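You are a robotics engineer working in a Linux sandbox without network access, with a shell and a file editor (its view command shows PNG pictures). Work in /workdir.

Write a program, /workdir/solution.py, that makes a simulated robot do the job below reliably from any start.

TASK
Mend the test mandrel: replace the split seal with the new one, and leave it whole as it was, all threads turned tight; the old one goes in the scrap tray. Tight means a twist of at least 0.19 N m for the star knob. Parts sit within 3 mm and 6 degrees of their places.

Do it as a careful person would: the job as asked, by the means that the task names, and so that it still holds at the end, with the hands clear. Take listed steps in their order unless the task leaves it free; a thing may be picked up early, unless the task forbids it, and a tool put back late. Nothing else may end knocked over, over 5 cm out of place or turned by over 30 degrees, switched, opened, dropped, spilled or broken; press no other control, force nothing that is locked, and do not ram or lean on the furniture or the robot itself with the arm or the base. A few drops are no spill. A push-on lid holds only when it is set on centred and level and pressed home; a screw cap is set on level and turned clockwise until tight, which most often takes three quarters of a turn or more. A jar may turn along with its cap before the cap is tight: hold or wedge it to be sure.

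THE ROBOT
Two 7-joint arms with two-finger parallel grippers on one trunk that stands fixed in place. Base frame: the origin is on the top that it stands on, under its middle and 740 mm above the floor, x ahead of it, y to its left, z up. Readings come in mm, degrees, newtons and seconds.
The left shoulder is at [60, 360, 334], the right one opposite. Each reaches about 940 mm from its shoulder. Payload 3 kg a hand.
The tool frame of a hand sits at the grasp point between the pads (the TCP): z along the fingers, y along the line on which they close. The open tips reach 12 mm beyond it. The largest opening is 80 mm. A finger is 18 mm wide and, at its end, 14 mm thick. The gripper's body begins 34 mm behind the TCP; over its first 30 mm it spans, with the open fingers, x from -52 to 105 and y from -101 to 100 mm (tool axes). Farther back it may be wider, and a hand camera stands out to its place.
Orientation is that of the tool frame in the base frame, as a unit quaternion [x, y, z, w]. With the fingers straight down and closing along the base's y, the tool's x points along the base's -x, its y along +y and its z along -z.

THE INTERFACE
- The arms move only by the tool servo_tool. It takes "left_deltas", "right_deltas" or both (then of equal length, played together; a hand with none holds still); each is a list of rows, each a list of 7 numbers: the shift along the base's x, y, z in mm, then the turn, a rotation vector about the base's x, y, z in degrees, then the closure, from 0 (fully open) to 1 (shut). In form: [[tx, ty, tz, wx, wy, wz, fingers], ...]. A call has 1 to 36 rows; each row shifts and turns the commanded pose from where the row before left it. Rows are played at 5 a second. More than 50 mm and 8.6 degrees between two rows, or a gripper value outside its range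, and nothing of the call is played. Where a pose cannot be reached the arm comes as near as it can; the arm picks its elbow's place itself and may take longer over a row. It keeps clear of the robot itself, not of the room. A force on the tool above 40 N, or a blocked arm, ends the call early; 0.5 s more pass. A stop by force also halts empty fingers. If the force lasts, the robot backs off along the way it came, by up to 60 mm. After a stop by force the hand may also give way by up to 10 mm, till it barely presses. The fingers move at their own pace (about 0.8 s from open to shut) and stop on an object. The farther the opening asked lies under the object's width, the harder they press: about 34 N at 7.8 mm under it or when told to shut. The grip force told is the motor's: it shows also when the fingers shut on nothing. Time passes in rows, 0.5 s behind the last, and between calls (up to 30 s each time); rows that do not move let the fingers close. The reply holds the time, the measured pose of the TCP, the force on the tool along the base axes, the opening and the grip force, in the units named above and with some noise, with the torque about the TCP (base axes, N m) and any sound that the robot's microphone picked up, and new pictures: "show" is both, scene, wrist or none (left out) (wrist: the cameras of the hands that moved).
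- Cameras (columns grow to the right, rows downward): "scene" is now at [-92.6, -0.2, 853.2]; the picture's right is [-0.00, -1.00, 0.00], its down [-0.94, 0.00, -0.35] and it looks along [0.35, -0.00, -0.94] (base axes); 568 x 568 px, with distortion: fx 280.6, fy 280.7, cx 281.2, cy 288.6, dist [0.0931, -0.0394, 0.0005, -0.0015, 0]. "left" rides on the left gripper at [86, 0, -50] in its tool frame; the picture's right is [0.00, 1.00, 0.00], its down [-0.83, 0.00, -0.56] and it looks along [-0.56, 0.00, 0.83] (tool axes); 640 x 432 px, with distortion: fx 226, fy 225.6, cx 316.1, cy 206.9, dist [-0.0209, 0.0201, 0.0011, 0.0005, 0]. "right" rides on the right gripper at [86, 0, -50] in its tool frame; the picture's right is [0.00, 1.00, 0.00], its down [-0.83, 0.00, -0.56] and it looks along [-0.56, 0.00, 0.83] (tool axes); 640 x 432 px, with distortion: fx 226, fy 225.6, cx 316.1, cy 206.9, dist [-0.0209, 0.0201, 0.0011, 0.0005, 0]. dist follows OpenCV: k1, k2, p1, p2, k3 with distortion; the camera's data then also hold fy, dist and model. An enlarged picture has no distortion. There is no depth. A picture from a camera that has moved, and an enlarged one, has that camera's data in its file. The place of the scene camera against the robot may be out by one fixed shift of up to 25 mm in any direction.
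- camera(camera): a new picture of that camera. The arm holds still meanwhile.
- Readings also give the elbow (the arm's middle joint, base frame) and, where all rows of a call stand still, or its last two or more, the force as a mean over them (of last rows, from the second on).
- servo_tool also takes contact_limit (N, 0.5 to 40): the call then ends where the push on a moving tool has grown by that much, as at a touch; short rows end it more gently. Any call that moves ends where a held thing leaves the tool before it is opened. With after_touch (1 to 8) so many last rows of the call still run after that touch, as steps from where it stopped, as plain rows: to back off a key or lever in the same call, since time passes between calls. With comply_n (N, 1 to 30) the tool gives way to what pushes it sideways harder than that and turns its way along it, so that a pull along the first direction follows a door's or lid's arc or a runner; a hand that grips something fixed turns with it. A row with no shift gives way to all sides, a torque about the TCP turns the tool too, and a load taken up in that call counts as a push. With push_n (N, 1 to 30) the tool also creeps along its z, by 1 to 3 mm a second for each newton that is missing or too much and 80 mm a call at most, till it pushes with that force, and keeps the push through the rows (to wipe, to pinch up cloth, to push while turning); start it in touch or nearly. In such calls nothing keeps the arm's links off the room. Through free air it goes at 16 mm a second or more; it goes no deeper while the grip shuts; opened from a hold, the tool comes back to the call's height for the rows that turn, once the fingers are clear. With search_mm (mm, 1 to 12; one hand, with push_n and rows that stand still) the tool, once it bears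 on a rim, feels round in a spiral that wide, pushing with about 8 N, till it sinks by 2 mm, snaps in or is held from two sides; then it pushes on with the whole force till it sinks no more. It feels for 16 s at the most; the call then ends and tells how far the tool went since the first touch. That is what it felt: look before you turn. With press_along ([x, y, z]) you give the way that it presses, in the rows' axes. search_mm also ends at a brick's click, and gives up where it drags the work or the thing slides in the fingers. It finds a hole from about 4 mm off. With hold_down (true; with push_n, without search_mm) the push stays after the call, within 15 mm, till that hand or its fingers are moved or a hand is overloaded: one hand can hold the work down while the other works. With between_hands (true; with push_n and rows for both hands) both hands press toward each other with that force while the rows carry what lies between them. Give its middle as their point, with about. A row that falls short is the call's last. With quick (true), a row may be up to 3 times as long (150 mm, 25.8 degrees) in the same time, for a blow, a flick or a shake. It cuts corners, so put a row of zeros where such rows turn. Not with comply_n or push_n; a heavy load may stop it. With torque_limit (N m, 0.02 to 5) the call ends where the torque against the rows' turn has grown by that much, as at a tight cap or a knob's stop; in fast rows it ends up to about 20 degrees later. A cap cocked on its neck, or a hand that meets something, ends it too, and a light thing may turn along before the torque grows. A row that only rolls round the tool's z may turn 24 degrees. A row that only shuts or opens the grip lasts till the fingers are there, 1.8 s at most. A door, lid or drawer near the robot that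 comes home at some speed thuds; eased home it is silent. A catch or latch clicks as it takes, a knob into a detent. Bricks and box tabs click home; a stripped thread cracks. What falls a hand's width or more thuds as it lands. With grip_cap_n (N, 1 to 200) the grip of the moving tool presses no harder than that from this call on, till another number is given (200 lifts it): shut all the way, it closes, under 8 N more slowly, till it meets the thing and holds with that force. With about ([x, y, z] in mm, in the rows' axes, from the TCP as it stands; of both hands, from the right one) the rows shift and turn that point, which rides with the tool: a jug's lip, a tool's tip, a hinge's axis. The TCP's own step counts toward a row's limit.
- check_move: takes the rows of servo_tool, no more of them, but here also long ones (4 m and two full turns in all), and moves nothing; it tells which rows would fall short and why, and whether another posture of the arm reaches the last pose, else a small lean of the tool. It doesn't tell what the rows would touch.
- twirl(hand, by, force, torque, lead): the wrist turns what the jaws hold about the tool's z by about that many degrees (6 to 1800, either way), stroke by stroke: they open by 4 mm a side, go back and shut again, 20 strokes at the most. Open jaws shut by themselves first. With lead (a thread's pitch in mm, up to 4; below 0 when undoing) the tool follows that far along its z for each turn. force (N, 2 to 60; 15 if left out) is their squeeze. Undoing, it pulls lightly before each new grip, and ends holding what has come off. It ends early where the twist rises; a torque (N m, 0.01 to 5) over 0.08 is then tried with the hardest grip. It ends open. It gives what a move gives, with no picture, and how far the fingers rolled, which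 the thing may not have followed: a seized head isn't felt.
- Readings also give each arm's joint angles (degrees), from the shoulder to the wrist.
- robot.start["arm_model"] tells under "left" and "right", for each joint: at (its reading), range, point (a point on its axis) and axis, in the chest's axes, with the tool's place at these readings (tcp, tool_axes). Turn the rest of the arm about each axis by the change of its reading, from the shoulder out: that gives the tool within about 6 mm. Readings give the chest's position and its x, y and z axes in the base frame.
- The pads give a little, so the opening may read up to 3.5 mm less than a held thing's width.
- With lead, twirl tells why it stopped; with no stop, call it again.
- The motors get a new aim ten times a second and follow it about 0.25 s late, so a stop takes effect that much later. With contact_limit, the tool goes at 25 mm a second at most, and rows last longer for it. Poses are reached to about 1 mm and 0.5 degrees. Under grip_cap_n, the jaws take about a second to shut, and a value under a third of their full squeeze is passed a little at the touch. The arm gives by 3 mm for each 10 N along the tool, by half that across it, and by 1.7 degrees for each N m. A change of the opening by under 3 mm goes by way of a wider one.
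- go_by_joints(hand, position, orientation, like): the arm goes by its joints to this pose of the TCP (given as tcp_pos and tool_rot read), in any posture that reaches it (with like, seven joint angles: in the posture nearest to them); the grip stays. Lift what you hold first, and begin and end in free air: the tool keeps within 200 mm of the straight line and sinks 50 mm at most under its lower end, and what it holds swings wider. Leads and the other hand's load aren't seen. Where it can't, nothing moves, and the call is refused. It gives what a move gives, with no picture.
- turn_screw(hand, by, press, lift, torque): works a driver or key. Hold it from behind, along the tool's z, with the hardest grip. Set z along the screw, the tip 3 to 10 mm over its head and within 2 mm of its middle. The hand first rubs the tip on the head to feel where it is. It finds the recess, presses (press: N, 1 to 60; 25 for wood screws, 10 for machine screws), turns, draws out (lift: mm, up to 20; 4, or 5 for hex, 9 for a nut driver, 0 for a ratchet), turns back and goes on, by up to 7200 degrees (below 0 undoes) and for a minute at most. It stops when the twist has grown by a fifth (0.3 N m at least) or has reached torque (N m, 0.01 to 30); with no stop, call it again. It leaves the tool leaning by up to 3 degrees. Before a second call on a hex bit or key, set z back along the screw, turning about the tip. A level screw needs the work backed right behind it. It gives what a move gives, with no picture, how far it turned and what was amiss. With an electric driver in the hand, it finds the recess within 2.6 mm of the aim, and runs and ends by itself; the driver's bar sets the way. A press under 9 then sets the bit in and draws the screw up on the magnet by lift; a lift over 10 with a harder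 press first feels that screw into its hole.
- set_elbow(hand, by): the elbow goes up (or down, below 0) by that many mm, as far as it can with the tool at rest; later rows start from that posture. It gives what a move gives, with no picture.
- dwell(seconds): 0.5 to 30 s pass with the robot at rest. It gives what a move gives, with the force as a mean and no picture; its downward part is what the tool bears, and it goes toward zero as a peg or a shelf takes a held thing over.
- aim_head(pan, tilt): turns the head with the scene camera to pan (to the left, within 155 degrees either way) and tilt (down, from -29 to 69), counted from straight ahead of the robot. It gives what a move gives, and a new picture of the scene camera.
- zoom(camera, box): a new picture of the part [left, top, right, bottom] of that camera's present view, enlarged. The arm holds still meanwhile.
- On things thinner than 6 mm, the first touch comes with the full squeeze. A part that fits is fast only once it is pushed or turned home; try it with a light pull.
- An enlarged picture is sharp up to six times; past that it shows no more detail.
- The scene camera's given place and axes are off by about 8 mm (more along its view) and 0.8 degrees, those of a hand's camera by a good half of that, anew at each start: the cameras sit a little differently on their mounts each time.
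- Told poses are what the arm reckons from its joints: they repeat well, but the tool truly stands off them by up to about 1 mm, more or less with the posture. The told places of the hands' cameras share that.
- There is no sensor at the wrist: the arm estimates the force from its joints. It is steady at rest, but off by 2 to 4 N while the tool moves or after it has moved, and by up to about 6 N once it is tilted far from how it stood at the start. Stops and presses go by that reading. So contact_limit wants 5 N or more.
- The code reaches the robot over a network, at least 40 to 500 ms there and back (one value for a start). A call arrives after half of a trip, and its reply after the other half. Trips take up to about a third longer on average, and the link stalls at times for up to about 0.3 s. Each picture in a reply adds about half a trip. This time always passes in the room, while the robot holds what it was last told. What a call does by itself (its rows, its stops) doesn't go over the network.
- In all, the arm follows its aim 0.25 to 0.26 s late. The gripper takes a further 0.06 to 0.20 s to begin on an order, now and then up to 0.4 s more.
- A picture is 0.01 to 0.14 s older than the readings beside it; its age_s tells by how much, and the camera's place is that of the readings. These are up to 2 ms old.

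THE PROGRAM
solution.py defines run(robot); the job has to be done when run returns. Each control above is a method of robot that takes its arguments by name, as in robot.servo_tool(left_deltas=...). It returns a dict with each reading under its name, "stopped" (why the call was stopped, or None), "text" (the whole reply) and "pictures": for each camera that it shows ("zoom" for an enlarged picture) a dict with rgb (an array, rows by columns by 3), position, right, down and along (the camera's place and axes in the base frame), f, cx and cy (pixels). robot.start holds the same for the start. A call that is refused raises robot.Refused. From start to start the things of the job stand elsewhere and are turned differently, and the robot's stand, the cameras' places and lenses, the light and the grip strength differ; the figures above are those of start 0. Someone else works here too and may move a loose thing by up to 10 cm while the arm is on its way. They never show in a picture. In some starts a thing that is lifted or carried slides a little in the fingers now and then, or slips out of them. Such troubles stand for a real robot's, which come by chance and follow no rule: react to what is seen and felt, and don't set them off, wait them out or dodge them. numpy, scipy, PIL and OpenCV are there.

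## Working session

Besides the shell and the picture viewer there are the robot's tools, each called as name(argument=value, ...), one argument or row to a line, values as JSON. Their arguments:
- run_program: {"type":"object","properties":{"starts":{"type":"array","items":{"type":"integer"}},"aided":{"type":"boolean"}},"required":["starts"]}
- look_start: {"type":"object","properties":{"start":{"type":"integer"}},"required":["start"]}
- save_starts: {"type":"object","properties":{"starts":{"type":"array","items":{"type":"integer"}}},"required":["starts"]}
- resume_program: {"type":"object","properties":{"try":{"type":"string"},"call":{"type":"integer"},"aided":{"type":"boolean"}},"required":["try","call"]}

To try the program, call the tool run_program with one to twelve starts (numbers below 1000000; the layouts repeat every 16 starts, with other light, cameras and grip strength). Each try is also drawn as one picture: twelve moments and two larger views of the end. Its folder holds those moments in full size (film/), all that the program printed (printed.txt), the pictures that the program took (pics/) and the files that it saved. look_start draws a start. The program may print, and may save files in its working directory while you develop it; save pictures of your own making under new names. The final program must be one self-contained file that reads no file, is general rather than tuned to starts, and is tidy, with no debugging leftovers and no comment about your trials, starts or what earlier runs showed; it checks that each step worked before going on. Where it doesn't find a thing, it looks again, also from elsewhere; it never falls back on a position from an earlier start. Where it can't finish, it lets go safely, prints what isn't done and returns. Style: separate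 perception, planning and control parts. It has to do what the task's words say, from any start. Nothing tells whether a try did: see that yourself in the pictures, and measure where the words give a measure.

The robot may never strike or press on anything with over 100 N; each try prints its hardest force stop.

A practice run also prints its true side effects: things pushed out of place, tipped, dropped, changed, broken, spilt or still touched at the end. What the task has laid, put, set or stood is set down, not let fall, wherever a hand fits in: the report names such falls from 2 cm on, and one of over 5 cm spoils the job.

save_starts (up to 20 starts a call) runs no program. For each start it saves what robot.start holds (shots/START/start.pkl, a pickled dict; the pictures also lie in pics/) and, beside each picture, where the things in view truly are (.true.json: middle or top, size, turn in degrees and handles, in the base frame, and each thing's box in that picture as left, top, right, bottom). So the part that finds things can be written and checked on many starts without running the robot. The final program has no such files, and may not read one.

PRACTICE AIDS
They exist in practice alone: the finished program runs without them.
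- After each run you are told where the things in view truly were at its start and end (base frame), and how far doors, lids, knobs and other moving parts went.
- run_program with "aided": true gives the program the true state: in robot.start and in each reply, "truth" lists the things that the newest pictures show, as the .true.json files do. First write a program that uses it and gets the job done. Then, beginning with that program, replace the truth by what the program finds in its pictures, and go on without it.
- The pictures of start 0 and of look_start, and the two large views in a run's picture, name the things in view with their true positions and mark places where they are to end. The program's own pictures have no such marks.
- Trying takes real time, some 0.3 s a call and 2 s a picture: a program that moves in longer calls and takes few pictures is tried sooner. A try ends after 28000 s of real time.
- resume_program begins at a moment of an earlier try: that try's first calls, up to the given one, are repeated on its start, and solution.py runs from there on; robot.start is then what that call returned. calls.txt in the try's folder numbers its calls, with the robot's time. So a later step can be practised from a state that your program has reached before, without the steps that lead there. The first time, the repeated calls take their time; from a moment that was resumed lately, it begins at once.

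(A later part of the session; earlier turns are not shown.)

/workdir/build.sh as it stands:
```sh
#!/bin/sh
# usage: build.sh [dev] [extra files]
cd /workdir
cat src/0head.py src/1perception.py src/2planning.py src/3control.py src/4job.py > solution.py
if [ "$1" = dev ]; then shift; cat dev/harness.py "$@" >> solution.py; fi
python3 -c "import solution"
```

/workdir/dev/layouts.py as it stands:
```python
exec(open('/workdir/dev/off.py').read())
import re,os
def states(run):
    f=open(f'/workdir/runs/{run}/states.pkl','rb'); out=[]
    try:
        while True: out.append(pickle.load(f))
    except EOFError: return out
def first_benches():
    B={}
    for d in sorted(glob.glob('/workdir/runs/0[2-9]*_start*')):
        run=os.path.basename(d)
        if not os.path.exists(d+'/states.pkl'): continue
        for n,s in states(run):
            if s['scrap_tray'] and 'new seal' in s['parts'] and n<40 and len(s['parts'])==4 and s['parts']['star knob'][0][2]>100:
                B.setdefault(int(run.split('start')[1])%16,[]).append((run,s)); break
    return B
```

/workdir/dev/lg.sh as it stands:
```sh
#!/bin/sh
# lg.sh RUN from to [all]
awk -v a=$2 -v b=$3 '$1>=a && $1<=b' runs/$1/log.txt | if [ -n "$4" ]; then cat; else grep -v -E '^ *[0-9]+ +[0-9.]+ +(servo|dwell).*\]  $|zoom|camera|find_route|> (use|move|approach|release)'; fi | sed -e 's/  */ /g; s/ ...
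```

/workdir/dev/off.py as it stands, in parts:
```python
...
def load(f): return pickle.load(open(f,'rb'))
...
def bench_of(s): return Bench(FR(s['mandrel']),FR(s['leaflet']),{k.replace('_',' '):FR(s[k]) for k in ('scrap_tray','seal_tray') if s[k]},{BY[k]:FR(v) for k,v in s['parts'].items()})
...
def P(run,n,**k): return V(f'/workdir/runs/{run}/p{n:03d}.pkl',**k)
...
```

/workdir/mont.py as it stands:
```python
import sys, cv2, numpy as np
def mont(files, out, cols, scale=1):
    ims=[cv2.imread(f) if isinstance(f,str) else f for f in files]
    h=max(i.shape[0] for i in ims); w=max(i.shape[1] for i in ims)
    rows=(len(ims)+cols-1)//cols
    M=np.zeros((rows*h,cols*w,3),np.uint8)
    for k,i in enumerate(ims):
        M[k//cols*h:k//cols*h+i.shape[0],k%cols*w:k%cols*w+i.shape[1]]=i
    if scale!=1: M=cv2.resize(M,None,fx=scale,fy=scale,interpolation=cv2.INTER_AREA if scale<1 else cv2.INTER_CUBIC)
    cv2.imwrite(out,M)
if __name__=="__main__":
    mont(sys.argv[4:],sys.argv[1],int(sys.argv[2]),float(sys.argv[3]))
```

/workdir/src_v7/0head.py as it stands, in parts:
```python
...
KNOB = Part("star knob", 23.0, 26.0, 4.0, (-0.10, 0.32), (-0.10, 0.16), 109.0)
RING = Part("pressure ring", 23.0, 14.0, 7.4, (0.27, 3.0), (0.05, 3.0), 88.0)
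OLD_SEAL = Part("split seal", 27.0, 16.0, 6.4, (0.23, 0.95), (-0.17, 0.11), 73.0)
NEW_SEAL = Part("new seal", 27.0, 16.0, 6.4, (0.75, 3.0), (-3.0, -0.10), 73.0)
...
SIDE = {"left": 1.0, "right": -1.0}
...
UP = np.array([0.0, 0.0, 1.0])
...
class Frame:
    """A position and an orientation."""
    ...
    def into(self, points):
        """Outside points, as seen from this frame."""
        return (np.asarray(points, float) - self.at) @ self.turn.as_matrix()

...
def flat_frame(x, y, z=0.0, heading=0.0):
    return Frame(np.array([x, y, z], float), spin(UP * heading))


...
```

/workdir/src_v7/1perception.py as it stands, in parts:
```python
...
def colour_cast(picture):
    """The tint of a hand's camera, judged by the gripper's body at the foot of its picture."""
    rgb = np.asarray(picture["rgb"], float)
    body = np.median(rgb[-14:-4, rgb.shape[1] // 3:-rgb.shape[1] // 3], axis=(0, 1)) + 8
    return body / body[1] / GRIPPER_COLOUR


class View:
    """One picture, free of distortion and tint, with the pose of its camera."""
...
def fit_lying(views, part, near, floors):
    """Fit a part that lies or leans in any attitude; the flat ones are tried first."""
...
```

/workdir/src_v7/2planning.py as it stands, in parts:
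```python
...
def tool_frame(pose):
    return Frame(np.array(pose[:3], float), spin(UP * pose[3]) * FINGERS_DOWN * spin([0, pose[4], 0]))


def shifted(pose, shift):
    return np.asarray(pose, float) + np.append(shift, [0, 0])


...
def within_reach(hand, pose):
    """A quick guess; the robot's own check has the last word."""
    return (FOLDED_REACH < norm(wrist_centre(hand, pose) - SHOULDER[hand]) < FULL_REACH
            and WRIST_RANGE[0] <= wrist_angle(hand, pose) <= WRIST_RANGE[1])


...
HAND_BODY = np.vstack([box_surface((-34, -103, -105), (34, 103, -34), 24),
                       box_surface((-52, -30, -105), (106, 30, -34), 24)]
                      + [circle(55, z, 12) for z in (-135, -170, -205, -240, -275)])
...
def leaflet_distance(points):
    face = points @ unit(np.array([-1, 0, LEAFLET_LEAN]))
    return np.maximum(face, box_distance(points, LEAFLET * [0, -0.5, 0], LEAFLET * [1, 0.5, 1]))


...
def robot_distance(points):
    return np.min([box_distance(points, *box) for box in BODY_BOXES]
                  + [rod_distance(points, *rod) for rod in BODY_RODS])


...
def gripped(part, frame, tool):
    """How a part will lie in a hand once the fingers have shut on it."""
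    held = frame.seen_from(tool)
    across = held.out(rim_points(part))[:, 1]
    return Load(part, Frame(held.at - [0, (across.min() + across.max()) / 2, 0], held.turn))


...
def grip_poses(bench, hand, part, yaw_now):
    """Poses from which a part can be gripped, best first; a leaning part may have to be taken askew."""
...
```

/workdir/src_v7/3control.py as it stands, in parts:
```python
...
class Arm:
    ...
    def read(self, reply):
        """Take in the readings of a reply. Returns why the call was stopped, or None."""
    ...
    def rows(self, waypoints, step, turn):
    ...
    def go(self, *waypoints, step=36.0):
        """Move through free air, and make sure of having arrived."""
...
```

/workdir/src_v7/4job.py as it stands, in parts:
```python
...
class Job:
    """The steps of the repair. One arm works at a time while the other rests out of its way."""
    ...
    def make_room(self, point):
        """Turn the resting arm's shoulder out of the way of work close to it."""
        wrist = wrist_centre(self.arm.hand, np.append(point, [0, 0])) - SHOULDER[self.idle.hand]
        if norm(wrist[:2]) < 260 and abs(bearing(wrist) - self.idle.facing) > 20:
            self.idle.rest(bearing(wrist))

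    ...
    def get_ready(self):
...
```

run_program(
  starts=[208,209,210,211,212,213,214,215,216,217,218,219],
)

```text
start 208: the program ran to its end; ended at 736 s after 226 calls; force stops 0; side effects: none; picture: runs/039_start208/film.png
truly, at the start (base frame, mm): distance sleeve middle [195.0, 80.0, 45.0], turned -90.0 degrees; backing ring middle [195.0, 80.0, 60.0], turned -90.0 degrees; seal middle [67.0, 168.0, 8.0], turned 25.0 degrees; pressure ring middle [195.0, 80.0, 88.0], turned -90.0 degrees; star knob middle [195.0, 80.0, 109.0], turned -90.0 degrees; split seal middle [195.0, 80.0, 73.0], turned -90.0 degrees; mandrel leaflet middle [396.0, -28.0, 133.0], turned -92.0 degrees; seal tray middle [205.0, 320.0, 11.0], turned -90.0 degrees
truly, at the end (base frame, mm): distance sleeve middle [195.0, 80.0, 45.0], turned -90.0 degrees; backing ring middle [195.0, 80.0, 60.0], turned -90.0 degrees; seal middle [195.0, 80.0, 73.0], turned 44.0 degrees; pressure ring middle [195.0, 80.0, 88.0], turned -91.0 degrees; star knob middle [195.0, 80.0, 109.0], turned 66.0 degrees; split seal middle [197.0, -173.0, 12.0], turned -117.0 degrees; scrap top [195.0, -170.0, 4.0], turned -90.0 degrees; mandrel leaflet middle [396.0, -28.0, 133.0], turned -92.0 degrees; scrap tray middle [195.0, -170.0, 11.0], turned -90.0 degrees
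The mandrel is mended.

start 209: the program ran to its end; ended at 751 s after 248 calls; force stops 0; side effects: none; picture: runs/039_start209/film.png
truly, at the start (base frame, mm): distance sleeve middle [195.0, 80.0, 45.0], turned -90.0 degrees; backing ring middle [195.0, 80.0, 60.0], turned -90.0 degrees; pressure ring middle [195.0, 80.0, 88.0], turned -90.0 degrees; star knob middle [195.0, 80.0, 109.0], turned -90.0 degrees; split seal middle [195.0, 80.0, 73.0], turned -90.0 degrees; scrap top [195.0, -170.0, 4.0], turned -90.0 degrees; mandrel leaflet middle [447.0, 11.0, 133.0], turned -98.0 degrees
truly, at the end (base frame, mm): distance sleeve middle [195.0, 80.0, 45.0], turned -90.0 degrees; backing ring middle [195.0, 80.0, 60.0], turned -90.0 degrees; seal middle [195.0, 80.0, 73.0], turned 106.0 degrees; pressure ring middle [195.0, 80.0, 88.0], turned -85.0 degrees; star knob middle [195.0, 80.0, 109.0], turned 130.0 degrees; split seal middle [195.0, -170.0, 12.0], turned -106.0 degrees; scrap top [195.0, -170.0, 4.0], turned -90.0 degrees; mandrel leaflet middle [447.0, 11.0, 133.0], turned -98.0 degrees; scrap tray middle [195.0, -170.0, 11.0], turned -90.0 degrees
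Trouble: the star knob did not come along.
The mandrel is mended.

start 210: the program ran to its end; ended at 708 s after 216 calls; force stops 0; side effects: none; picture: runs/039_start210/film.png
truly, at the start (base frame, mm): distance sleeve middle [195.0, 80.0, 45.0], turned -90.0 degrees; backing ring middle [195.0, 80.0, 60.0], turned -90.0 degrees; seal middle [334.0, 93.0, 8.0], turned -50.0 degrees; pressure ring middle [195.0, 80.0, 88.0], turned -90.0 degrees; star knob middle [195.0, 80.0, 109.0], turned -90.0 degrees; split seal middle [195.0, 80.0, 73.0], turned -90.0 degrees; scrap top [195.0, -170.0, 4.0], turned -90.0 degrees; mandrel leaflet middle [502.0, 197.0, 133.0], turned -94.0 degrees
truly, at the end (base frame, mm): distance sleeve middle [195.0, 80.0, 45.0], turned -90.0 degrees; backing ring middle [195.0, 80.0, 60.0], turned -91.0 degrees; seal middle [195.0, 80.0, 73.0], turned 100.0 degrees; pressure ring middle [195.0, 80.0, 88.0], turned -90.0 degrees; star knob middle [195.0, 80.0, 109.0], turned -115.0 degrees; split seal middle [197.0, -169.0, 12.0], turned -107.0 degrees; scrap top [195.0, -170.0, 4.0], turned -90.0 degrees; scrap tray middle [195.0, -170.0, 11.0], turned -90.0 degrees
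The mandrel is mended.

start 211: the program ran to its end; ended at 795 s after 239 calls; force stops 0; side effects: none; picture: runs/039_start211/film.png
truly, at the start (base frame, mm): distance sleeve middle [195.0, 80.0, 45.0], turned -90.0 degrees; backing ring middle [195.0, 80.0, 60.0], turned -90.0 degrees; seal middle [298.0, 136.0, 8.0], turned 179.0 degrees; pressure ring middle [195.0, 80.0, 88.0], turned -90.0 degrees; star knob middle [195.0, 80.0, 109.0], turned -90.0 degrees; split seal middle [195.0, 80.0, 73.0], turned -90.0 degrees; scrap top [195.0, -170.0, 4.0], turned -90.0 degrees; mandrel leaflet middle [475.0, 93.0, 133.0], turned -81.0 degrees
truly, at the end (base frame, mm): distance sleeve middle [195.0, 80.0, 45.0], turned -90.0 degrees; backing ring middle [195.0, 80.0, 60.0], turned -90.0 degrees; seal middle [195.0, 80.0, 73.0], turned -47.0 degrees; pressure ring middle [195.0, 80.0, 88.0], turned -90.0 degrees; star knob middle [195.0, 80.0, 109.0], turned 64.0 degrees; split seal middle [197.0, -170.0, 12.0], turned -96.0 degrees; scrap top [195.0, -170.0, 4.0], turned -90.0 degrees; mandrel leaflet middle [475.0, 93.0, 133.0], turned -81.0 degrees; scrap tray middle [195.0, -170.0, 11.0], turned -90.0 degrees
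Trouble: the split seal did not come along.
The mandrel is mended.

start 212: the program ran to its end; ended at 726 s after 225 calls; force stops 0; side effects: none; picture: runs/039_start212/film.png
truly, at the start (base frame, mm): distance sleeve middle [195.0, 180.0, 45.0], turned -90.0 degrees; backing ring middle [195.0, 180.0, 60.0], turned -90.0 degrees; seal middle [51.0, 179.0, 8.0], turned 92.0 degrees; pressure ring middle [195.0, 180.0, 88.0], turned -90.0 degrees; star knob middle [195.0, 180.0, 109.0], turned -90.0 degrees; split seal middle [195.0, 180.0, 73.0], turned -90.0 degrees; scrap top [195.0, -70.0, 4.0], turned -90.0 degrees; mandrel leaflet middle [471.0, 143.0, 133.0], turned -102.0 degrees; seal tray middle [205.0, 420.0, 11.0], turned -90.0 degrees
truly, at the end (base frame, mm): distance sleeve middle [195.0, 180.0, 45.0], turned -91.0 degrees; backing ring middle [195.0, 180.0, 60.0], turned -91.0 degrees; seal middle [195.0, 180.0, 73.0], turned 87.0 degrees; pressure ring middle [195.0, 180.0, 88.0], turned -91.0 degrees; star knob middle [195.0, 180.0, 109.0], turned 68.0 degrees; split seal middle [194.0, -70.0, 12.0], turned -122.0 degrees; scrap top [195.0, -70.0, 4.0], turned -90.0 degrees; scrap tray middle [195.0, -70.0, 11.0], turned -90.0 degrees; mandrel leaflet middle [471.0, 143.0, 133.0], turned -102.0 degrees
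The mandrel is mended.

start 213: the program ran to its end; ended at 727 s after 214 calls; force stops 0; side effects: none; picture: runs/039_start213/film.png
truly, at the start (base frame, mm): distance sleeve middle [195.0, 80.0, 45.0], turned -90.0 degrees; backing ring middle [195.0, 80.0, 60.0], turned -90.0 degrees; seal middle [317.0, 205.0, 8.0], turned 48.0 degrees; pressure ring middle [195.0, 80.0, 88.0], turned -90.0 degrees; star knob middle [195.0, 80.0, 109.0], turned -90.0 degrees; split seal middle [195.0, 80.0, 73.0], turned -90.0 degrees; scrap top [195.0, -170.0, 4.0], turned -90.0 degrees; mandrel leaflet middle [481.0, 138.0, 133.0], turned -90.0 degrees
truly, at the end (base frame, mm): distance sleeve middle [195.0, 80.0, 45.0], turned -90.0 degrees; backing ring middle [195.0, 80.0, 60.0], turned -91.0 degrees; seal middle [195.0, 80.0, 73.0], turned 168.0 degrees; pressure ring middle [195.0, 80.0, 88.0], turned -90.0 degrees; star knob middle [195.0, 80.0, 109.0], turned 91.0 degrees; split seal middle [194.0, -170.0, 12.0], turned -107.0 degrees; scrap top [195.0, -170.0, 4.0], turned -90.0 degrees; mandrel leaflet middle [481.0, 138.0, 133.0], turned -90.0 degrees; scrap tray middle [195.0, -170.0, 11.0], turned -90.0 degrees
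The mandrel is mended.

start 214: the program ran to its end; ended at 830 s after 417 calls; force stops 0; side effects: tm split seal was dropped, not set down; picture: runs/039_start214/film.png
truly, at the start (base frame, mm): distance sleeve middle [195.0, 180.0, 45.0], turned -90.0 degrees; backing ring middle [195.0, 180.0, 60.0], turned -90.0 degrees; seal middle [49.0, 157.0, 8.0], turned -52.0 degrees; pressure ring middle [195.0, 180.0, 88.0], turned -90.0 degrees; star knob middle [195.0, 180.0, 109.0], turned -90.0 degrees; split seal middle [195.0, 180.0, 73.0], turned -90.0 degrees; scrap top [195.0, -70.0, 4.0], turned -90.0 degrees; mandrel leaflet middle [412.0, 282.0, 133.0], turned -83.0 degrees; seal tray middle [205.0, 420.0, 11.0], turned -90.0 degrees
truly, at the end (base frame, mm): distance sleeve middle [195.0, 180.0, 45.0], turned -91.0 degrees; backing ring middle [195.0, 180.0, 60.0], turned -91.0 degrees; seal middle [49.0, 157.0, 8.0], turned -52.0 degrees; pressure ring middle [280.0, 60.0, 7.0], turned 140.0 degrees; star knob middle [191.0, 61.0, 13.0], turned 9.0 degrees; split seal middle [136.0, 274.0, 27.0], turned -126.0 degrees; scrap top [195.0, -70.0, 4.0], turned -90.0 degrees; scrap tray middle [195.0, -70.0, 11.0], turned -90.0 degrees
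Trouble: the split seal did not come along.
Trouble: no hand gets at the split seal.
Trouble: no hand gets at the split seal.
Trouble: no hand gets at the split seal.
Trouble: no hand gets at the split seal.
Trouble: no hand gets at the split seal.
Trouble: no hand gets at the split seal.
Trouble: no hand gets at the split seal.
Trouble: no hand gets at the split seal.
Trouble: no hand gets at the split seal.
Not done: lay the split seal in the scrap tray; fit the new seal; refit the pressure ring; screw the star knob on tight; see that the trays stand where they stood; see that the split seal still lies in the scrap tray.

start 215: the program ran to its end; ended at 749 s after 230 calls; force stops 0; side effects: none; picture: runs/039_start215/film.png
truly, at the start (base frame, mm): seal middle [84.0, 198.0, 8.0], turned -152.0 degrees; pressure ring middle [195.0, 80.0, 88.0], turned -90.0 degrees; star knob middle [195.0, 80.0, 109.0], turned -90.0 degrees; split seal middle [195.0, 80.0, 73.0], turned -90.0 degrees; scrap top [195.0, -170.0, 4.0], turned -90.0 degrees; mandrel leaflet middle [431.0, 104.0, 133.0], turned -79.0 degrees
truly, at the end (base frame, mm): seal middle [195.0, 80.0, 73.0], turned -111.0 degrees; pressure ring middle [195.0, 80.0, 88.0], turned -94.0 degrees; star knob middle [195.0, 80.0, 108.0], turned 23.0 degrees; split seal middle [195.0, -171.0, 12.0], turned -107.0 degrees; scrap top [195.0, -170.0, 4.0], turned -90.0 degrees; mandrel leaflet middle [431.0, 104.0, 133.0], turned -79.0 degrees; scrap tray middle [195.0, -170.0, 11.0], turned -90.0 degrees
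The mandrel is mended.

start 216: the program ran to its end; ended at 837 s after 243 calls; force stops 0; side effects: none; picture: runs/039_start216/film.png
truly, at the start (base frame, mm): seal middle [177.0, 173.0, 12.0], turned 152.0 degrees; pressure ring middle [195.0, -20.0, 88.0], turned -90.0 degrees; star knob middle [195.0, -20.0, 109.0], turned -90.0 degrees; split seal middle [195.0, -20.0, 73.0], turned -90.0 degrees; scrap top [195.0, -270.0, 4.0], turned -90.0 degrees; mandrel leaflet middle [465.0, 21.0, 133.0], turned -86.0 degrees
truly, at the end (base frame, mm): seal middle [195.0, -20.0, 73.0], turned -86.0 degrees; pressure ring middle [195.0, -20.0, 88.0], turned -95.0 degrees; star knob middle [195.0, -20.0, 109.0], turned -91.0 degrees; split seal middle [194.0, -271.0, 12.0], turned -106.0 degrees; scrap top [195.0, -270.0, 4.0], turned -90.0 degrees; mandrel leaflet middle [465.0, 21.0, 133.0], turned -86.0 degrees
The mandrel is mended.

start 217: the program ran to its end; ended at 840 s after 276 calls; force stops 0; side effects: none; picture: runs/039_start217/film.png
truly, at the start (base frame, mm): distance sleeve middle [195.0, 80.0, 45.0], turned -90.0 degrees; backing ring middle [195.0, 80.0, 60.0], turned -90.0 degrees; seal middle [304.0, 133.0, 8.0], turned 94.0 degrees; pressure ring middle [195.0, 80.0, 88.0], turned -90.0 degrees; star knob middle [195.0, 80.0, 109.0], turned -90.0 degrees; split seal middle [195.0, 80.0, 73.0], turned -90.0 degrees; scrap top [195.0, -170.0, 4.0], turned -90.0 degrees; mandrel leaflet middle [466.0, 185.0, 133.0], turned -93.0 degrees
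truly, at the end (base frame, mm): distance sleeve middle [195.0, 80.0, 45.0], turned -90.0 degrees; backing ring middle [195.0, 80.0, 60.0], turned -91.0 degrees; seal middle [195.0, 80.0, 73.0], turned -137.0 degrees; pressure ring middle [195.0, 80.0, 88.0], turned -89.0 degrees; star knob middle [195.0, 80.0, 108.0], turned 154.0 degrees; split seal middle [196.0, -169.0, 12.0], turned -107.0 degrees; scrap top [195.0, -170.0, 4.0], turned -90.0 degrees; scrap tray middle [195.0, -170.0, 11.0], turned -90.0 degrees; mandrel leaflet middle [466.0, 185.0, 133.0], turned -93.0 degrees
Trouble: the pressure ring did not come along.
Trouble: the star knob is not where it was.
The mandrel is mended.

start 218: the program ran to its end; ended at 911 s after 311 calls; force stops 0; side effects: none; picture: runs/039_start218/film.png
truly, at the start (base frame, mm): seal middle [240.0, 307.0, 12.0], turned -93.0 degrees; pressure ring middle [195.0, 30.0, 88.0], turned -90.0 degrees; star knob middle [195.0, 30.0, 109.0], turned -90.0 degrees; split seal middle [195.0, 30.0, 73.0], turned -90.0 degrees; scrap top [195.0, -220.0, 4.0], turned -90.0 degrees; mandrel leaflet middle [393.0, -37.0, 133.0], turned -90.0 degrees; seal tray middle [266.0, 290.0, 11.0], turned -117.0 degrees
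truly, at the end (base frame, mm): distance sleeve middle [195.0, 30.0, 45.0], turned -90.0 degrees; backing ring middle [195.0, 30.0, 60.0], turned -90.0 degrees; seal middle [195.0, 30.0, 73.0], turned -112.0 degrees; pressure ring middle [195.0, 30.0, 88.0], turned -108.0 degrees; star knob middle [195.0, 30.0, 109.0], turned 107.0 degrees; split seal middle [194.0, -220.0, 12.0], turned -104.0 degrees; scrap top [195.0, -220.0, 4.0], turned -90.0 degrees; mandrel leaflet middle [402.0, -44.0, 133.0], turned -92.0 degrees; scrap tray middle [195.0, -220.0, 11.0], turned -90.0 degrees
Trouble: the pressure ring is not where it was.
The mandrel is mended.

start 219: the program ran to its end; ended at 806 s after 267 calls; force stops 0; side effects: none; picture: runs/039_start219/film.png
truly, at the start (base frame, mm): seal middle [81.0, 184.0, 12.0], turned -112.0 degrees; pressure ring middle [195.0, -20.0, 88.0], turned -90.0 degrees; star knob middle [195.0, -20.0, 109.0], turned -90.0 degrees; split seal middle [195.0, -20.0, 73.0], turned -90.0 degrees; scrap top [195.0, -270.0, 4.0], turned -90.0 degrees; mandrel leaflet middle [453.0, -133.0, 133.0], turned -101.0 degrees
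truly, at the end (base frame, mm): seal middle [195.0, -20.0, 73.0], turned -67.0 degrees; pressure ring middle [195.0, -20.0, 88.0], turned 126.0 degrees; star knob middle [195.0, -20.0, 109.0], turned -107.0 degrees; split seal middle [197.0, -268.0, 12.0], turned -102.0 degrees; scrap top [195.0, -270.0, 4.0], turned -90.0 degrees; mandrel leaflet middle [453.0, -133.0, 133.0], turned -101.0 degrees
Trouble: the pressure ring is not where it was.
The mandrel is mended.
```

View /workdir/runs/039_start214/film.png

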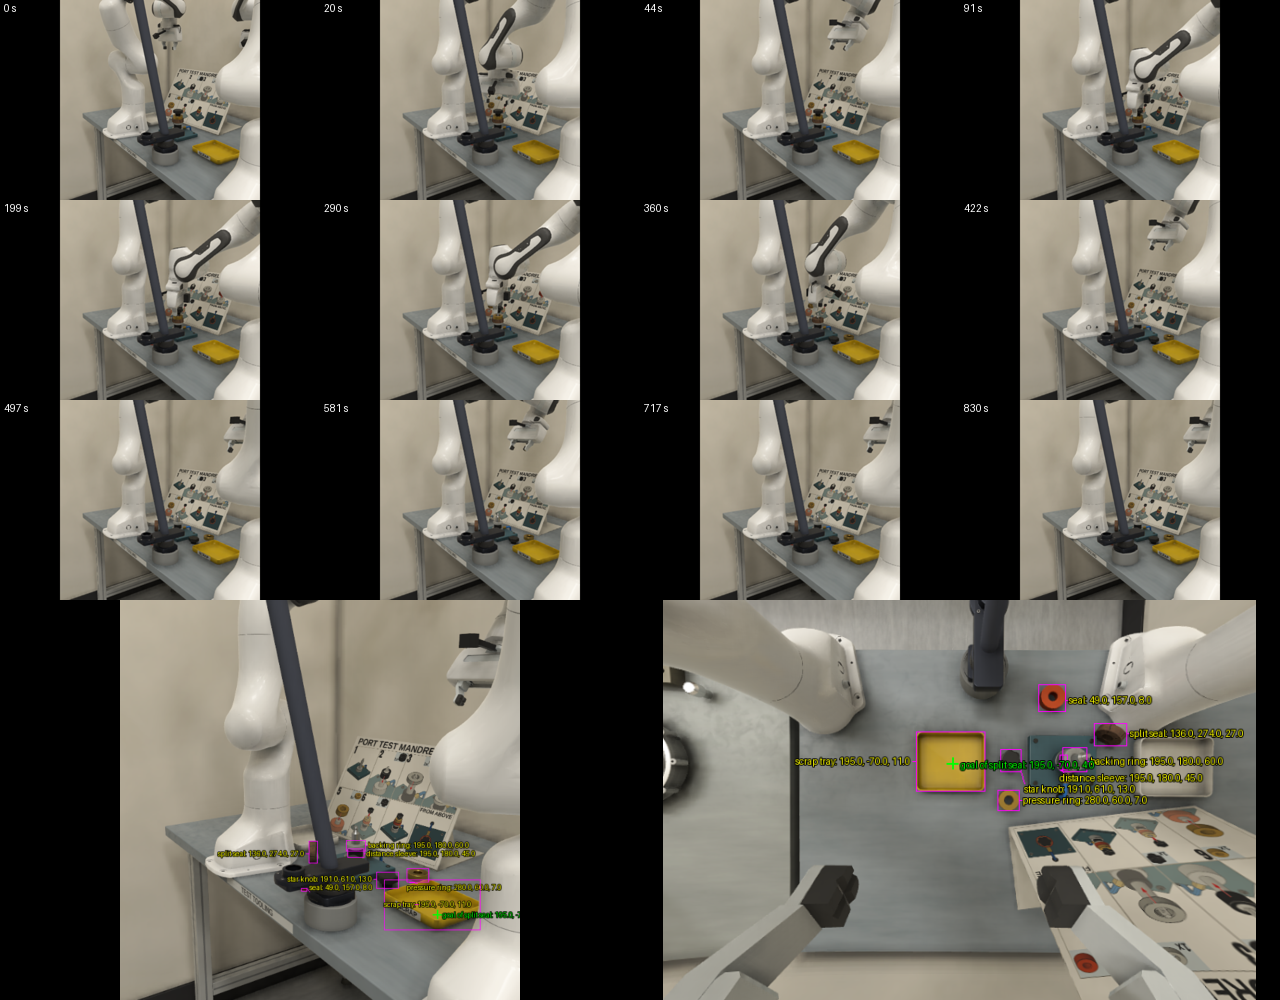

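```bash
cd /workdir && ls runs/039_start214/pics | grep png | tr '\n' ' ' | cut -c1-900; sed -n 84,112p runs/039_start214/calls.txt | cut -c1-160 | tr '\n' ';'
```

```text
000_left.png 000_right.png 000_scene.png 005_right.png 009_right.png 013_zoom.png 017_zoom.png 020_zoom.png 025_right.png 028_right.png 034_zoom.png 064_right.png 066_zoom.png 073_zoom.png 077_zoom.png 088_right.png 091_zoom.png 097_zoom.png 101_zoom.png 112_zoom.png 115_zoom.png 121_right.png 122_zoom.png 145_right.png 148_right.png 152_zoom.png 155_zoom.png 160_right.png 161_zoom.png 185_right.png 188_right.png 191_zoom.png 194_zoom.png 200_right.png 201_zoom.png 224_right.png 227_right.png 230_zoom.png 233_zoom.png 238_right.png 239_zoom.png 262_right.png 265_right.png 269_zoom.png 272_zoom.png 277_right.png 278_zoom.png 301_right.png 304_right.png 307_zoom.png 310_zoom.png 316_right.png 317_zoom.png 339_right.png 343_right.png 346_zoom.png 349_zoom.png 354_right.png 355_zoom.png 378_right.png 381_right.png 384_zoom.png 387_zoom.png 393_right.png 394_zoom.png 416_right.png 419_right.p
84 361.3 s servo_tool;85 363.8 s servo_tool;86 365.6 s servo_tool;87 368.8 s servo_tool;88 370.2 s dwell;89 372.1 s servo_tool;90 372.4 s check_move;91 373.9 s servo_tool;92 374.2 s zoom;93 375.4 s check_move;94 378.7 s servo_tool;95 379.1 s zoom;96 380.1 s check_move;97 383.3 s servo_tool;98 383.7 s check_move;99 388.5 s servo_tool;100 388.9 s camera;101 390.6 s zoom;102 396.0 s check_move;103 396.5 s check_move;104 396.9 s check_move;105 397.4 s check_move;106 397.8 s check_move;107 398.3 s check_move;108 398.7 s check_move;109 399.1 s check_move;110 399.6 s check_move;111 400.0 s check_move;112 400.5 s check_move;
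```

```bash
cd /workdir && cat > dev/q.py <<'E'
exec(open('dev/layouts.py').read())
import json
from PIL import Image
def pic(run,name):
    j=json.load(open(f'runs/{run}/pics/{name}.json')); j['rgb']=np.array(Image.open(f'runs/{run}/pics/{name}.png').convert('RGB')); return j
w=pic('039_start214','000_right'); print([k for k in w if k!='rgb'])
E
python3 dev/q.py; cat runs/039_start214/pics/122_zoom.json | head -c 600
```

```text
['position', 'right', 'down', 'along', 'f', 'cx', 'cy', 'fy', 'dist', 'model', 'age_s']
```

View /workdir/runs/039_start214/pics/122_zoom.png

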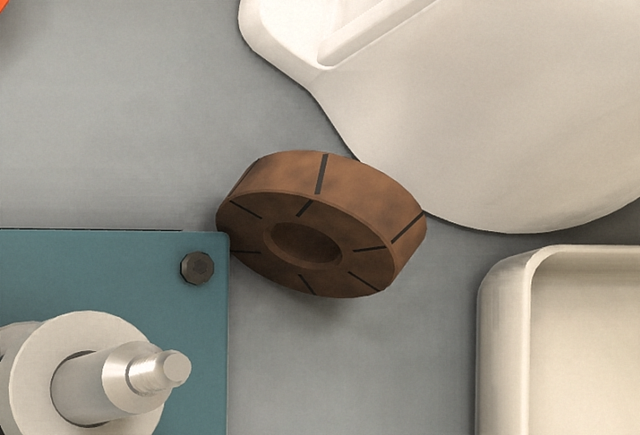

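```bash
cd /workdir; cat > dev/cases.py <<'E'
exec(open('/workdir/dev/layouts.py').read())
import json
from PIL import Image
def pic(run,name):
    j=json.load(open(f'/workdir/runs/{run}/pics/{name}.json')); j['rgb']=np.array(Image.open(f'/workdir/runs/{run}/pics/{name}.png').convert('RGB')); return j
def last_state(run,part):
    return bench_of([s for n,s in states(run) if part.name in s['parts']][-1])
def cases():
    b=bench_of(first_benches()[6][-1][1]); b.parts={NEW_SEAL:b.parts[NEW_SEAL],KNOB:flat_frame(191,61,13),RING:flat_frame(280,60,7)}
    v=View(pic('039_start214','122_zoom'),np.zeros(6),colour_cast(pic('039_start214','000_right')))
    f=fit_lying([v],OLD_SEAL,np.array([136,274,27.]),[0.0])[0]; b.parts[OLD_SEAL]=Frame(np.array([136,274,27.]),f.turn)
    return [(b,OLD_SEAL)]+[(last_state(r,KNOB),KNOB) for r in ('036_start16','035_start13','037_start22')]
E
cat > dev/q.py <<'E'
exec(open('dev/cases.py').read())
PITCHES=(0,-10,10,-18,20,32,42,-28,-38,52,62,70)
out=[]
for b,part in cases():
    f=b.parts[part]; print(part.name,f.at,f.axis,b.mandrel.at)
    for h in SIDE:
        g=grip_poses(b,h,part,0)
        r=[(round(p[2]),round(p[3]),round(p[4]),round(robot_distance(tool_frame(p).out(HAND_BODY))),round(gripped(part,f,tool_frame(p)).roll)) for p in g]
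        print(' ',h,len(g),sorted(r,key=lambda x:-x[3])[:14])
        out+=[(part.name,h,p.tolist(),x[3]) for p,x in zip(g,r)]
json.dump(out,open('dev/cand.json','w')); print(len(out))
E
time python3 dev/q.py
```

```text
split seal [136. 274.  27.] [ 0.8  -0.6   0.03] [194.62 180.72   0.  ]
  left 0 []
  right 4 [(39, 161, -28, 13, 18), (27, 161, -18, 3, 18), (31, 161, -10, -1, 18), (31, 161, 0, -7, 18)]
star knob [113.21 239.17  13.  ] [ 0. -0. -1.] [194.98  81.24   0.  ]
  left 0 []
  right 11 [(33, -15, 52, 17, 0), (27, -15, 42, 8, 0), (27, 155, -28, 4, 0), (27, -15, 32, -1, 0), (33, 260, 42, -1, 0), (27, 160, -18, -3, 0), (33, 5, 52, -9, 0), (15, 160, -10, -11, 0), (33, 255, 32, -11, 0), (27, -15, 20, -13, 0), (33, 260, 20, -13, 0)]
star knob [124.01 277.71  13.  ] [ 0. -0. -1.] [194.94  79.67   0.  ]
  left 4 [(33, -47, 52, 3, 0), (33, -62, 52, 3, 0), (27, -87, 52, -6, 0), (33, -22, 52, -6, 0)]
  right 14 [(27, 149, -28, -2, 0), (27, 274, 52, -6, 0), (33, -21, 52, -6, 0), (16, 149, -18, -7, 0), (27, 119, -28, -7, 0), (27, 169, -18, -7, 0), (27, 134, -28, -8, 0), (27, -1, 32, -10, 0), (27, 119, -18, -11, 0), (27, 104, -28, -12, 0), (15, 159, -10, -14, 0), (15, 119, -10, -14, 0), (15, 144, -10, -15, 0), (16, 134, -18, -15, 0)]
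star knob [172.47 330.29  21.08] [-0.87 -0.5   0.01] [194.62 180.72   0.  ]
  left 0 []
  right 0 []
33
real	0m25.722s
user	0m25.021s
sys	0m0.176s
```

```bash
cd /workdir && cat > dev/xprobe.py <<'E'

def _run(robot):
    job = Job(robot); job.get_ready(); out = []
    job.make_room(np.array([136, 274, 27.]))
    arm = job.arm
    arm.go(np.array([260, 120, 330, 60, 0.]))
    for pt in ((136, 274, 33), (136, 274, 56), (124, 258, 45), (113, 240, 30)):
        for yaw in range(-100, 261, 20):
            for pitch in (-40, -28, -18, 0, 20, 32, 42, 55):
                p = np.array([*pt, yaw, pitch], float)
                if not within_reach('right', p): continue
                d = robot_distance(tool_frame(p).out(HAND_BODY))
                if d < -14: continue
                ax = tool_frame(p).axis
                r = robot._r.check_move(right_deltas=arm.rows([np.array([260, 120, 200, yaw, pitch]), shifted(p, -ax * 60), p], 200, 45))
                out.append((p, d, r['text']))
    _pk.dump(out, open('probe.pkl', 'wb'))
E
./build.sh dev dev/xprobe.py
```

```text
(no output)
```

run_program(
  starts=[6],
  aided=true,
)

```text
start 6: the program ran to its end; ended at 72 s after 135 calls; force stops 0; side effects: none; picture: runs/040_start6/film.png
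truly, at the start (base frame, mm): distance sleeve middle [195.0, 180.0, 45.0], turned -90.0 degrees; backing ring middle [195.0, 180.0, 60.0], turned -90.0 degrees; pressure ring middle [195.0, 180.0, 88.0], turned -90.0 degrees; star knob middle [195.0, 180.0, 109.0], turned -90.0 degrees; split seal middle [195.0, 180.0, 73.0], turned -90.0 degrees; scrap top [195.0, -70.0, 4.0], turned -90.0 degrees; mandrel leaflet middle [412.0, 282.0, 133.0], turned -83.0 degrees
truly, at the end (base frame, mm): distance sleeve middle [195.0, 180.0, 45.0], turned -90.0 degrees; backing ring middle [195.0, 180.0, 60.0], turned -90.0 degrees; seal middle [49.0, 157.0, 8.0], turned -52.0 degrees; pressure ring middle [195.0, 180.0, 88.0], turned -90.0 degrees; star knob middle [195.0, 180.0, 109.0], turned -90.0 degrees; split seal middle [195.0, 180.0, 73.0], turned -90.0 degrees; scrap top [195.0, -70.0, 4.0], turned -90.0 degrees; mandrel leaflet middle [412.0, 282.0, 133.0], turned -83.0 degrees; scrap tray middle [195.0, -70.0, 11.0], turned -90.0 degrees; seal tray middle [205.0, 420.0, 11.0], turned -90.0 degrees
calls 23 t 42.1 real 70
```

```bash
cd /workdir && ./build.sh && python3 - <<'E'
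import pickle,re,collections
R=pickle.load(open('runs/040_start6/probe.pkl','rb')); print(len(R))
G=collections.defaultdict(list)
for p,d,t in R: G[tuple(p[:3])].append((int(p[3]),int(p[4]),round(d),'every row is in reach' in t,'body' in t))
for k,v in G.items():
    print([int(x) for x in k],len(v),'OK:',[x[:3] for x in v if x[3]]); print('   refused with d>10:',[x[:3]+('b' if x[4] else 'r',) for x in v if not x[3] and x[2]>10])
E
```

```text
112
[136, 274, 33] 24 OK: []
   refused with d>10: [(120, -40, 11, 'b'), (140, -40, 13, 'b'), (160, -40, 23, 'b'), (160, -28, 12, 'b')]
[136, 274, 56] 33 OK: []
   refused with d>10: [(120, -40, 15, 'b'), (140, -40, 20, 'b'), (140, -28, 11, 'b'), (160, -40, 24, 'b'), (160, -28, 13, 'b')]
[124, 258, 45] 29 OK: [(120, -40, 8)]
   refused with d>10: [(-20, 55, 14, 'b'), (140, -40, 15, 'b'), (160, -40, 18, 'b')]
[113, 240, 30] 26 OK: [(100, -40, 13), (100, -28, 1), (120, -40, 15), (120, -28, 4), (140, -40, 17)]
   refused with d>10: [(-20, 55, 21, 'b'), (160, -40, 13, 'b')]
```

```bash
cd /workdir && cat > dev/leaf.py <<'E'
import pickle,glob,sys,numpy as np
for d in sorted(sum((glob.glob('runs/'+a+'*') for a in sys.argv[1:]),[])):
    last=None
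    for f in sorted(glob.glob(d+'/p[0-9]*.pkl')):
        p=pickle.load(open(f,'rb')); t=[x for x in p['truth'] if 'leaflet' in x['name']]
        if not t: continue
        c=np.array(t[0]['centre']); n=int(f[-7:-4])
        if last is not None and np.abs(c-last[1]).max()>1.5: print(d[5:],last[0],'->',n,(c-last[1])[:2],last[2],last[3].round(),'->',p['state']['hand'],p['tcp'].round())
        last=(n,c,p['state']['hand'],p['tcp'])
E
python3 dev/leaf.py 035 036 037
```

```text
035_start13 70 -> 83 [4. 1.] right [371.  82. 152.] -> right [232. 211. 146.]
036_start4 66 -> 79 [ 2. -1.] right [195. 182. 139.] -> right [195. 182. 165.]
037_start26 72 -> 78 [10.  2.] right [379. 249.  56.] -> right [379. 247.  56.]
037_start32 97 -> 113 [11. -3.] right [193. 142.  74.] -> right [300. -60. 401.]
037_start42 128 -> 134 [ 3. -2.] right [390. 280.  57.] -> right [391. 280.  56.]
```

```bash
cd /workdir && W=140 dev/lg.sh 037_start26 71 78 all | grep servo; W=140 dev/lg.sh 037_start42 127 134 all | grep servo; cat > dev/q.py <<'E'
exec(open('dev/layouts.py').read())
for run,n,m in (('037_start26',72,74),('037_start42',128,130),('036_start26',120,122)):
    v=P(run,n); T=v.T['mandrel leaflet']; print({k:T[k] for k in T if k!='box'}); b=v.bench; print(b.leaflet.at,b.leaflet.heading)
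    tool=Frame(v.tool.at-UP*42,v.tool.turn); d=leaflet_distance(b.leaflet.into(tool.out(HAND_BODY))); i=np.argsort(d)[:3]; print(d[i],HAND_BODY[i])
E
python3 dev/q.py; python3 dev/off.py 2 1 037_start26 70 037_start42 126
```

```text
 71 300.4 servo r 8 [379.3 249.3 55.5] [-102.9 -0.1 0.2] F [0.5 0.4 -0.2] Tz -0.09 w 45.8 29.3 q [33 53 35 91 -38 49 -174] 
 73 302.8 servo r 8 {'cl': 8} [378.3 247.1 18.7] [-102.9 -0.3 0.2] F [-1. 0.4 -1.1] Tz -0.07 w 45.8 29.2 q [34 57 33 90 -40 46 -173] 
 74 304.4 servo r 5 {'cl': 6} [378.4 247.4 13.9] [-102.9 -0.3 0.2] F [0.1 1. -0.6] Tz 0.07 w 45.8 28.7 q [35 58 33 89 -40 46 -173] 
 75 305.4 servo r 1 [378.5 247.3 13.5] [-102.9 -0.3 0.2] F [0.1 0.8 1. ] Tz 0.17 w 52.8 0.0 q [35 58 33 89 -40 46 -173] 
 76 306.8 servo r 4 [378.7 247. 56. ] [-102.9 -0.3 0.2] F [-0.5 0.8 -0.9] Tz -0.08 w 52.8 0.1 q [33 53 35 91 -38 49 -174] 
 77 307.8 servo r 1 [378.8 247.1 56. ] [-102.9 -0.3 0.2] F [-0.6 1. -1.2] Tz -0.02 w 79.8 0.1 q [33 53 35 91 -38 49 -174] 
 127 411.6 servo r 8 [390.3 280.2 56.7] [-132.2 -0.2 -0.2] F [0.6 1.4 -2.3] Tz -0.15 w 45.6 40.8 q [49 53 18 82 -19 48 -155] 
 129 414.0 servo r 8 {'cl': 8} [391.1 279.6 19.9] [-132.4 -0.2 -0.1] F [1.2 0. -1.1] Tz -0.02 w 45.6 40.1 q [49 57 17 80 -20 46 -155] 
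 130 415.8 servo r 6 {'cl': 6} [391.5 280.2 14.8] [-132.4 -0.2 -0.1] F [1.1 -0.6 1.1] Tz -0.06 w 45.6 40.4 q [49 58 17 80 -20 46 -155] 
 131 416.8 servo r 1 [391.3 280.3 13.9] [-132.4 -0.2 -0.1] F [0.4 -0.5 0.5] Tz 0.02 w 53.4 0.1 q [49 58 17 80 -20 46 -155] 
 132 418.2 servo r 4 [391.2 279.6 56.1] [-132.4 -0.2 -0.1] F [0.7 1.3 0. ] Tz -0.29 w 53.4 0.2 q [48 53 18 82 -19 48 -155] 
 133 419.2 servo r 1 [391.3 279.7 56.2] [-132.4 -0.2 -0.1] F [0.9 1.7 0.1] Tz -0.27 w 80.0 0.0 q [48 53 18 82 -19 48 -155] 
{'name': 'mandrel leaflet', 'centre': [393.0, -37.0, 133.0], 'size': [420.0, 193.0, 265.0], 'yaw': -90.0, 'tilt': 0, 'foot_top_z': [0.0, 265.0]}
[296.4 -35.5   0. ] 0.0
[17.52 17.59 17.67] [[-52.    30.   -34.  ]
 [-52.    30.   -57.67]
 [-52.    30.   -81.33]]
{'name': 'mandrel leaflet', 'centre': [393.0, -37.0, 133.0], 'size': [420.0, 193.0, 265.0], 'yaw': -90.0, 'tilt': 0, 'foot_top_z': [0.0, 265.0]}
[294.  -37.8   0. ] 0.5
[12.28 12.29 12.29] [[ -34.    103.   -105.  ]
 [ -34.    103.    -81.33]
 [ -34.    103.    -57.67]]
{'name': 'mandrel leaflet', 'centre': [393.0, -37.0, 133.0], 'size': [420.0, 193.0, 265.0], 'yaw': -90.0, 'tilt': 0, 'foot_top_z': [0.0, 265.0]}
[296.3 -35.5   0. ] 0.0
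[7.07 7.24 7.4 ] [[ 34.   103.   -81.33]
 [ 34.   103.   -57.67]
 [ 34.   103.   -34.  ]]
```

View /workdir/pics/m.png

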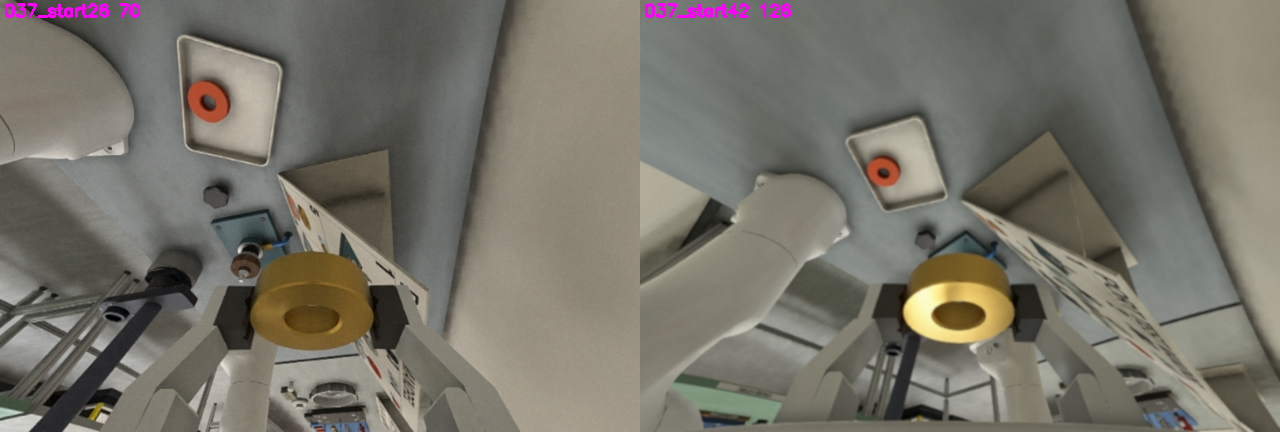

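```bash
cd /workdir && md5sum solution.py && wc -l solution.py src/*.py && diff -r src src_v7 && echo same && grep -n "^def \|^class \|    def " src/2planning.py
```

```text
2bc6f7aa361cef72079fd65dd904285f  solution.py
  2006 solution.py
   270 src/0head.py
   544 src/1perception.py
   426 src/2planning.py
   220 src/3control.py
   546 src/4job.py
  4012 total
same
21:def tool_frame(pose):
25:def shifted(pose, shift):
29:def at_height(pose, z):
33:def steps_along(start, waypoints, step, turn):
43:def wrist_angle(hand, pose):
48:def yaw_for_wrist(hand, point, angle):
52:def wrist_centre(hand, pose):
59:def within_reach(hand, pose):
65:def reaches_upright(hand, point):
71:def box_surface(low, high, spacing):
82:def box_distance(points, low, high):
87:def rod_distance(points, start, end, radius):
94:def tray_distance(points):
101:def leaflet_distance(points):
106:def things_distance(bench, points, wanted=None, column=True):
124:def robot_distance(points):
129:def finger_points(opening):
136:def hover_over(bench, goal):
143:def room_at(bench, hand, pose, fingers, wanted):
155:def best_poses(bench, hand, options, part, opening, yaw_now):
170:def yaws_round(hand, point, spacing):
174:def tip_depth(pitch):
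179:def off_floor(bench, pose):
184:def grip_pose(bench, part, yaw, pitch, lift):
193:def gripped(part, frame, tool):
200:def grip_lifts(part, frame):
209:def grip_poses(bench, hand, part, yaw_now):
229:def dips_into_hole(frame, pose):
233:def stroke(frame, pose):
240:def stroke_poses(bench, hand, part, yaw_now):
268:def post_yaw(bench, hand):
273:def taking_pose(hand, giver, offered):
280:def carrying_pose(load, point, yaw, pitch):
285:def laying_pose(bench, load, spot, yaw, pitch):
292:def leaves_square_grip(bench, hand, load, pose):
300:def laying_poses(bench, hand, load, spot, yaw_now):
311:def spot_cost(bench, hands, part, spot):
327:def free_spots(bench, hands, part):
338:def scrap_spots(bench):
347:def is_displaced(tray, home):
351:def homeward_pose(pose, tray, home):
357:def wall_poses(bench, hand, name, home, yaw_now):
372:def route_is_clear(bench, start, route, tips):
374:    def clearance(pose):
377:    def keeps(margin, poses):
385:def routes(bench, hand, start, end, opening, load):
394:    def drawn_back(pose, z):
404:def survey_poses(hand, round_number):
411:def second_look_poses(hand, pose):
417:def mandrel_view_poses(bench, hand):
```

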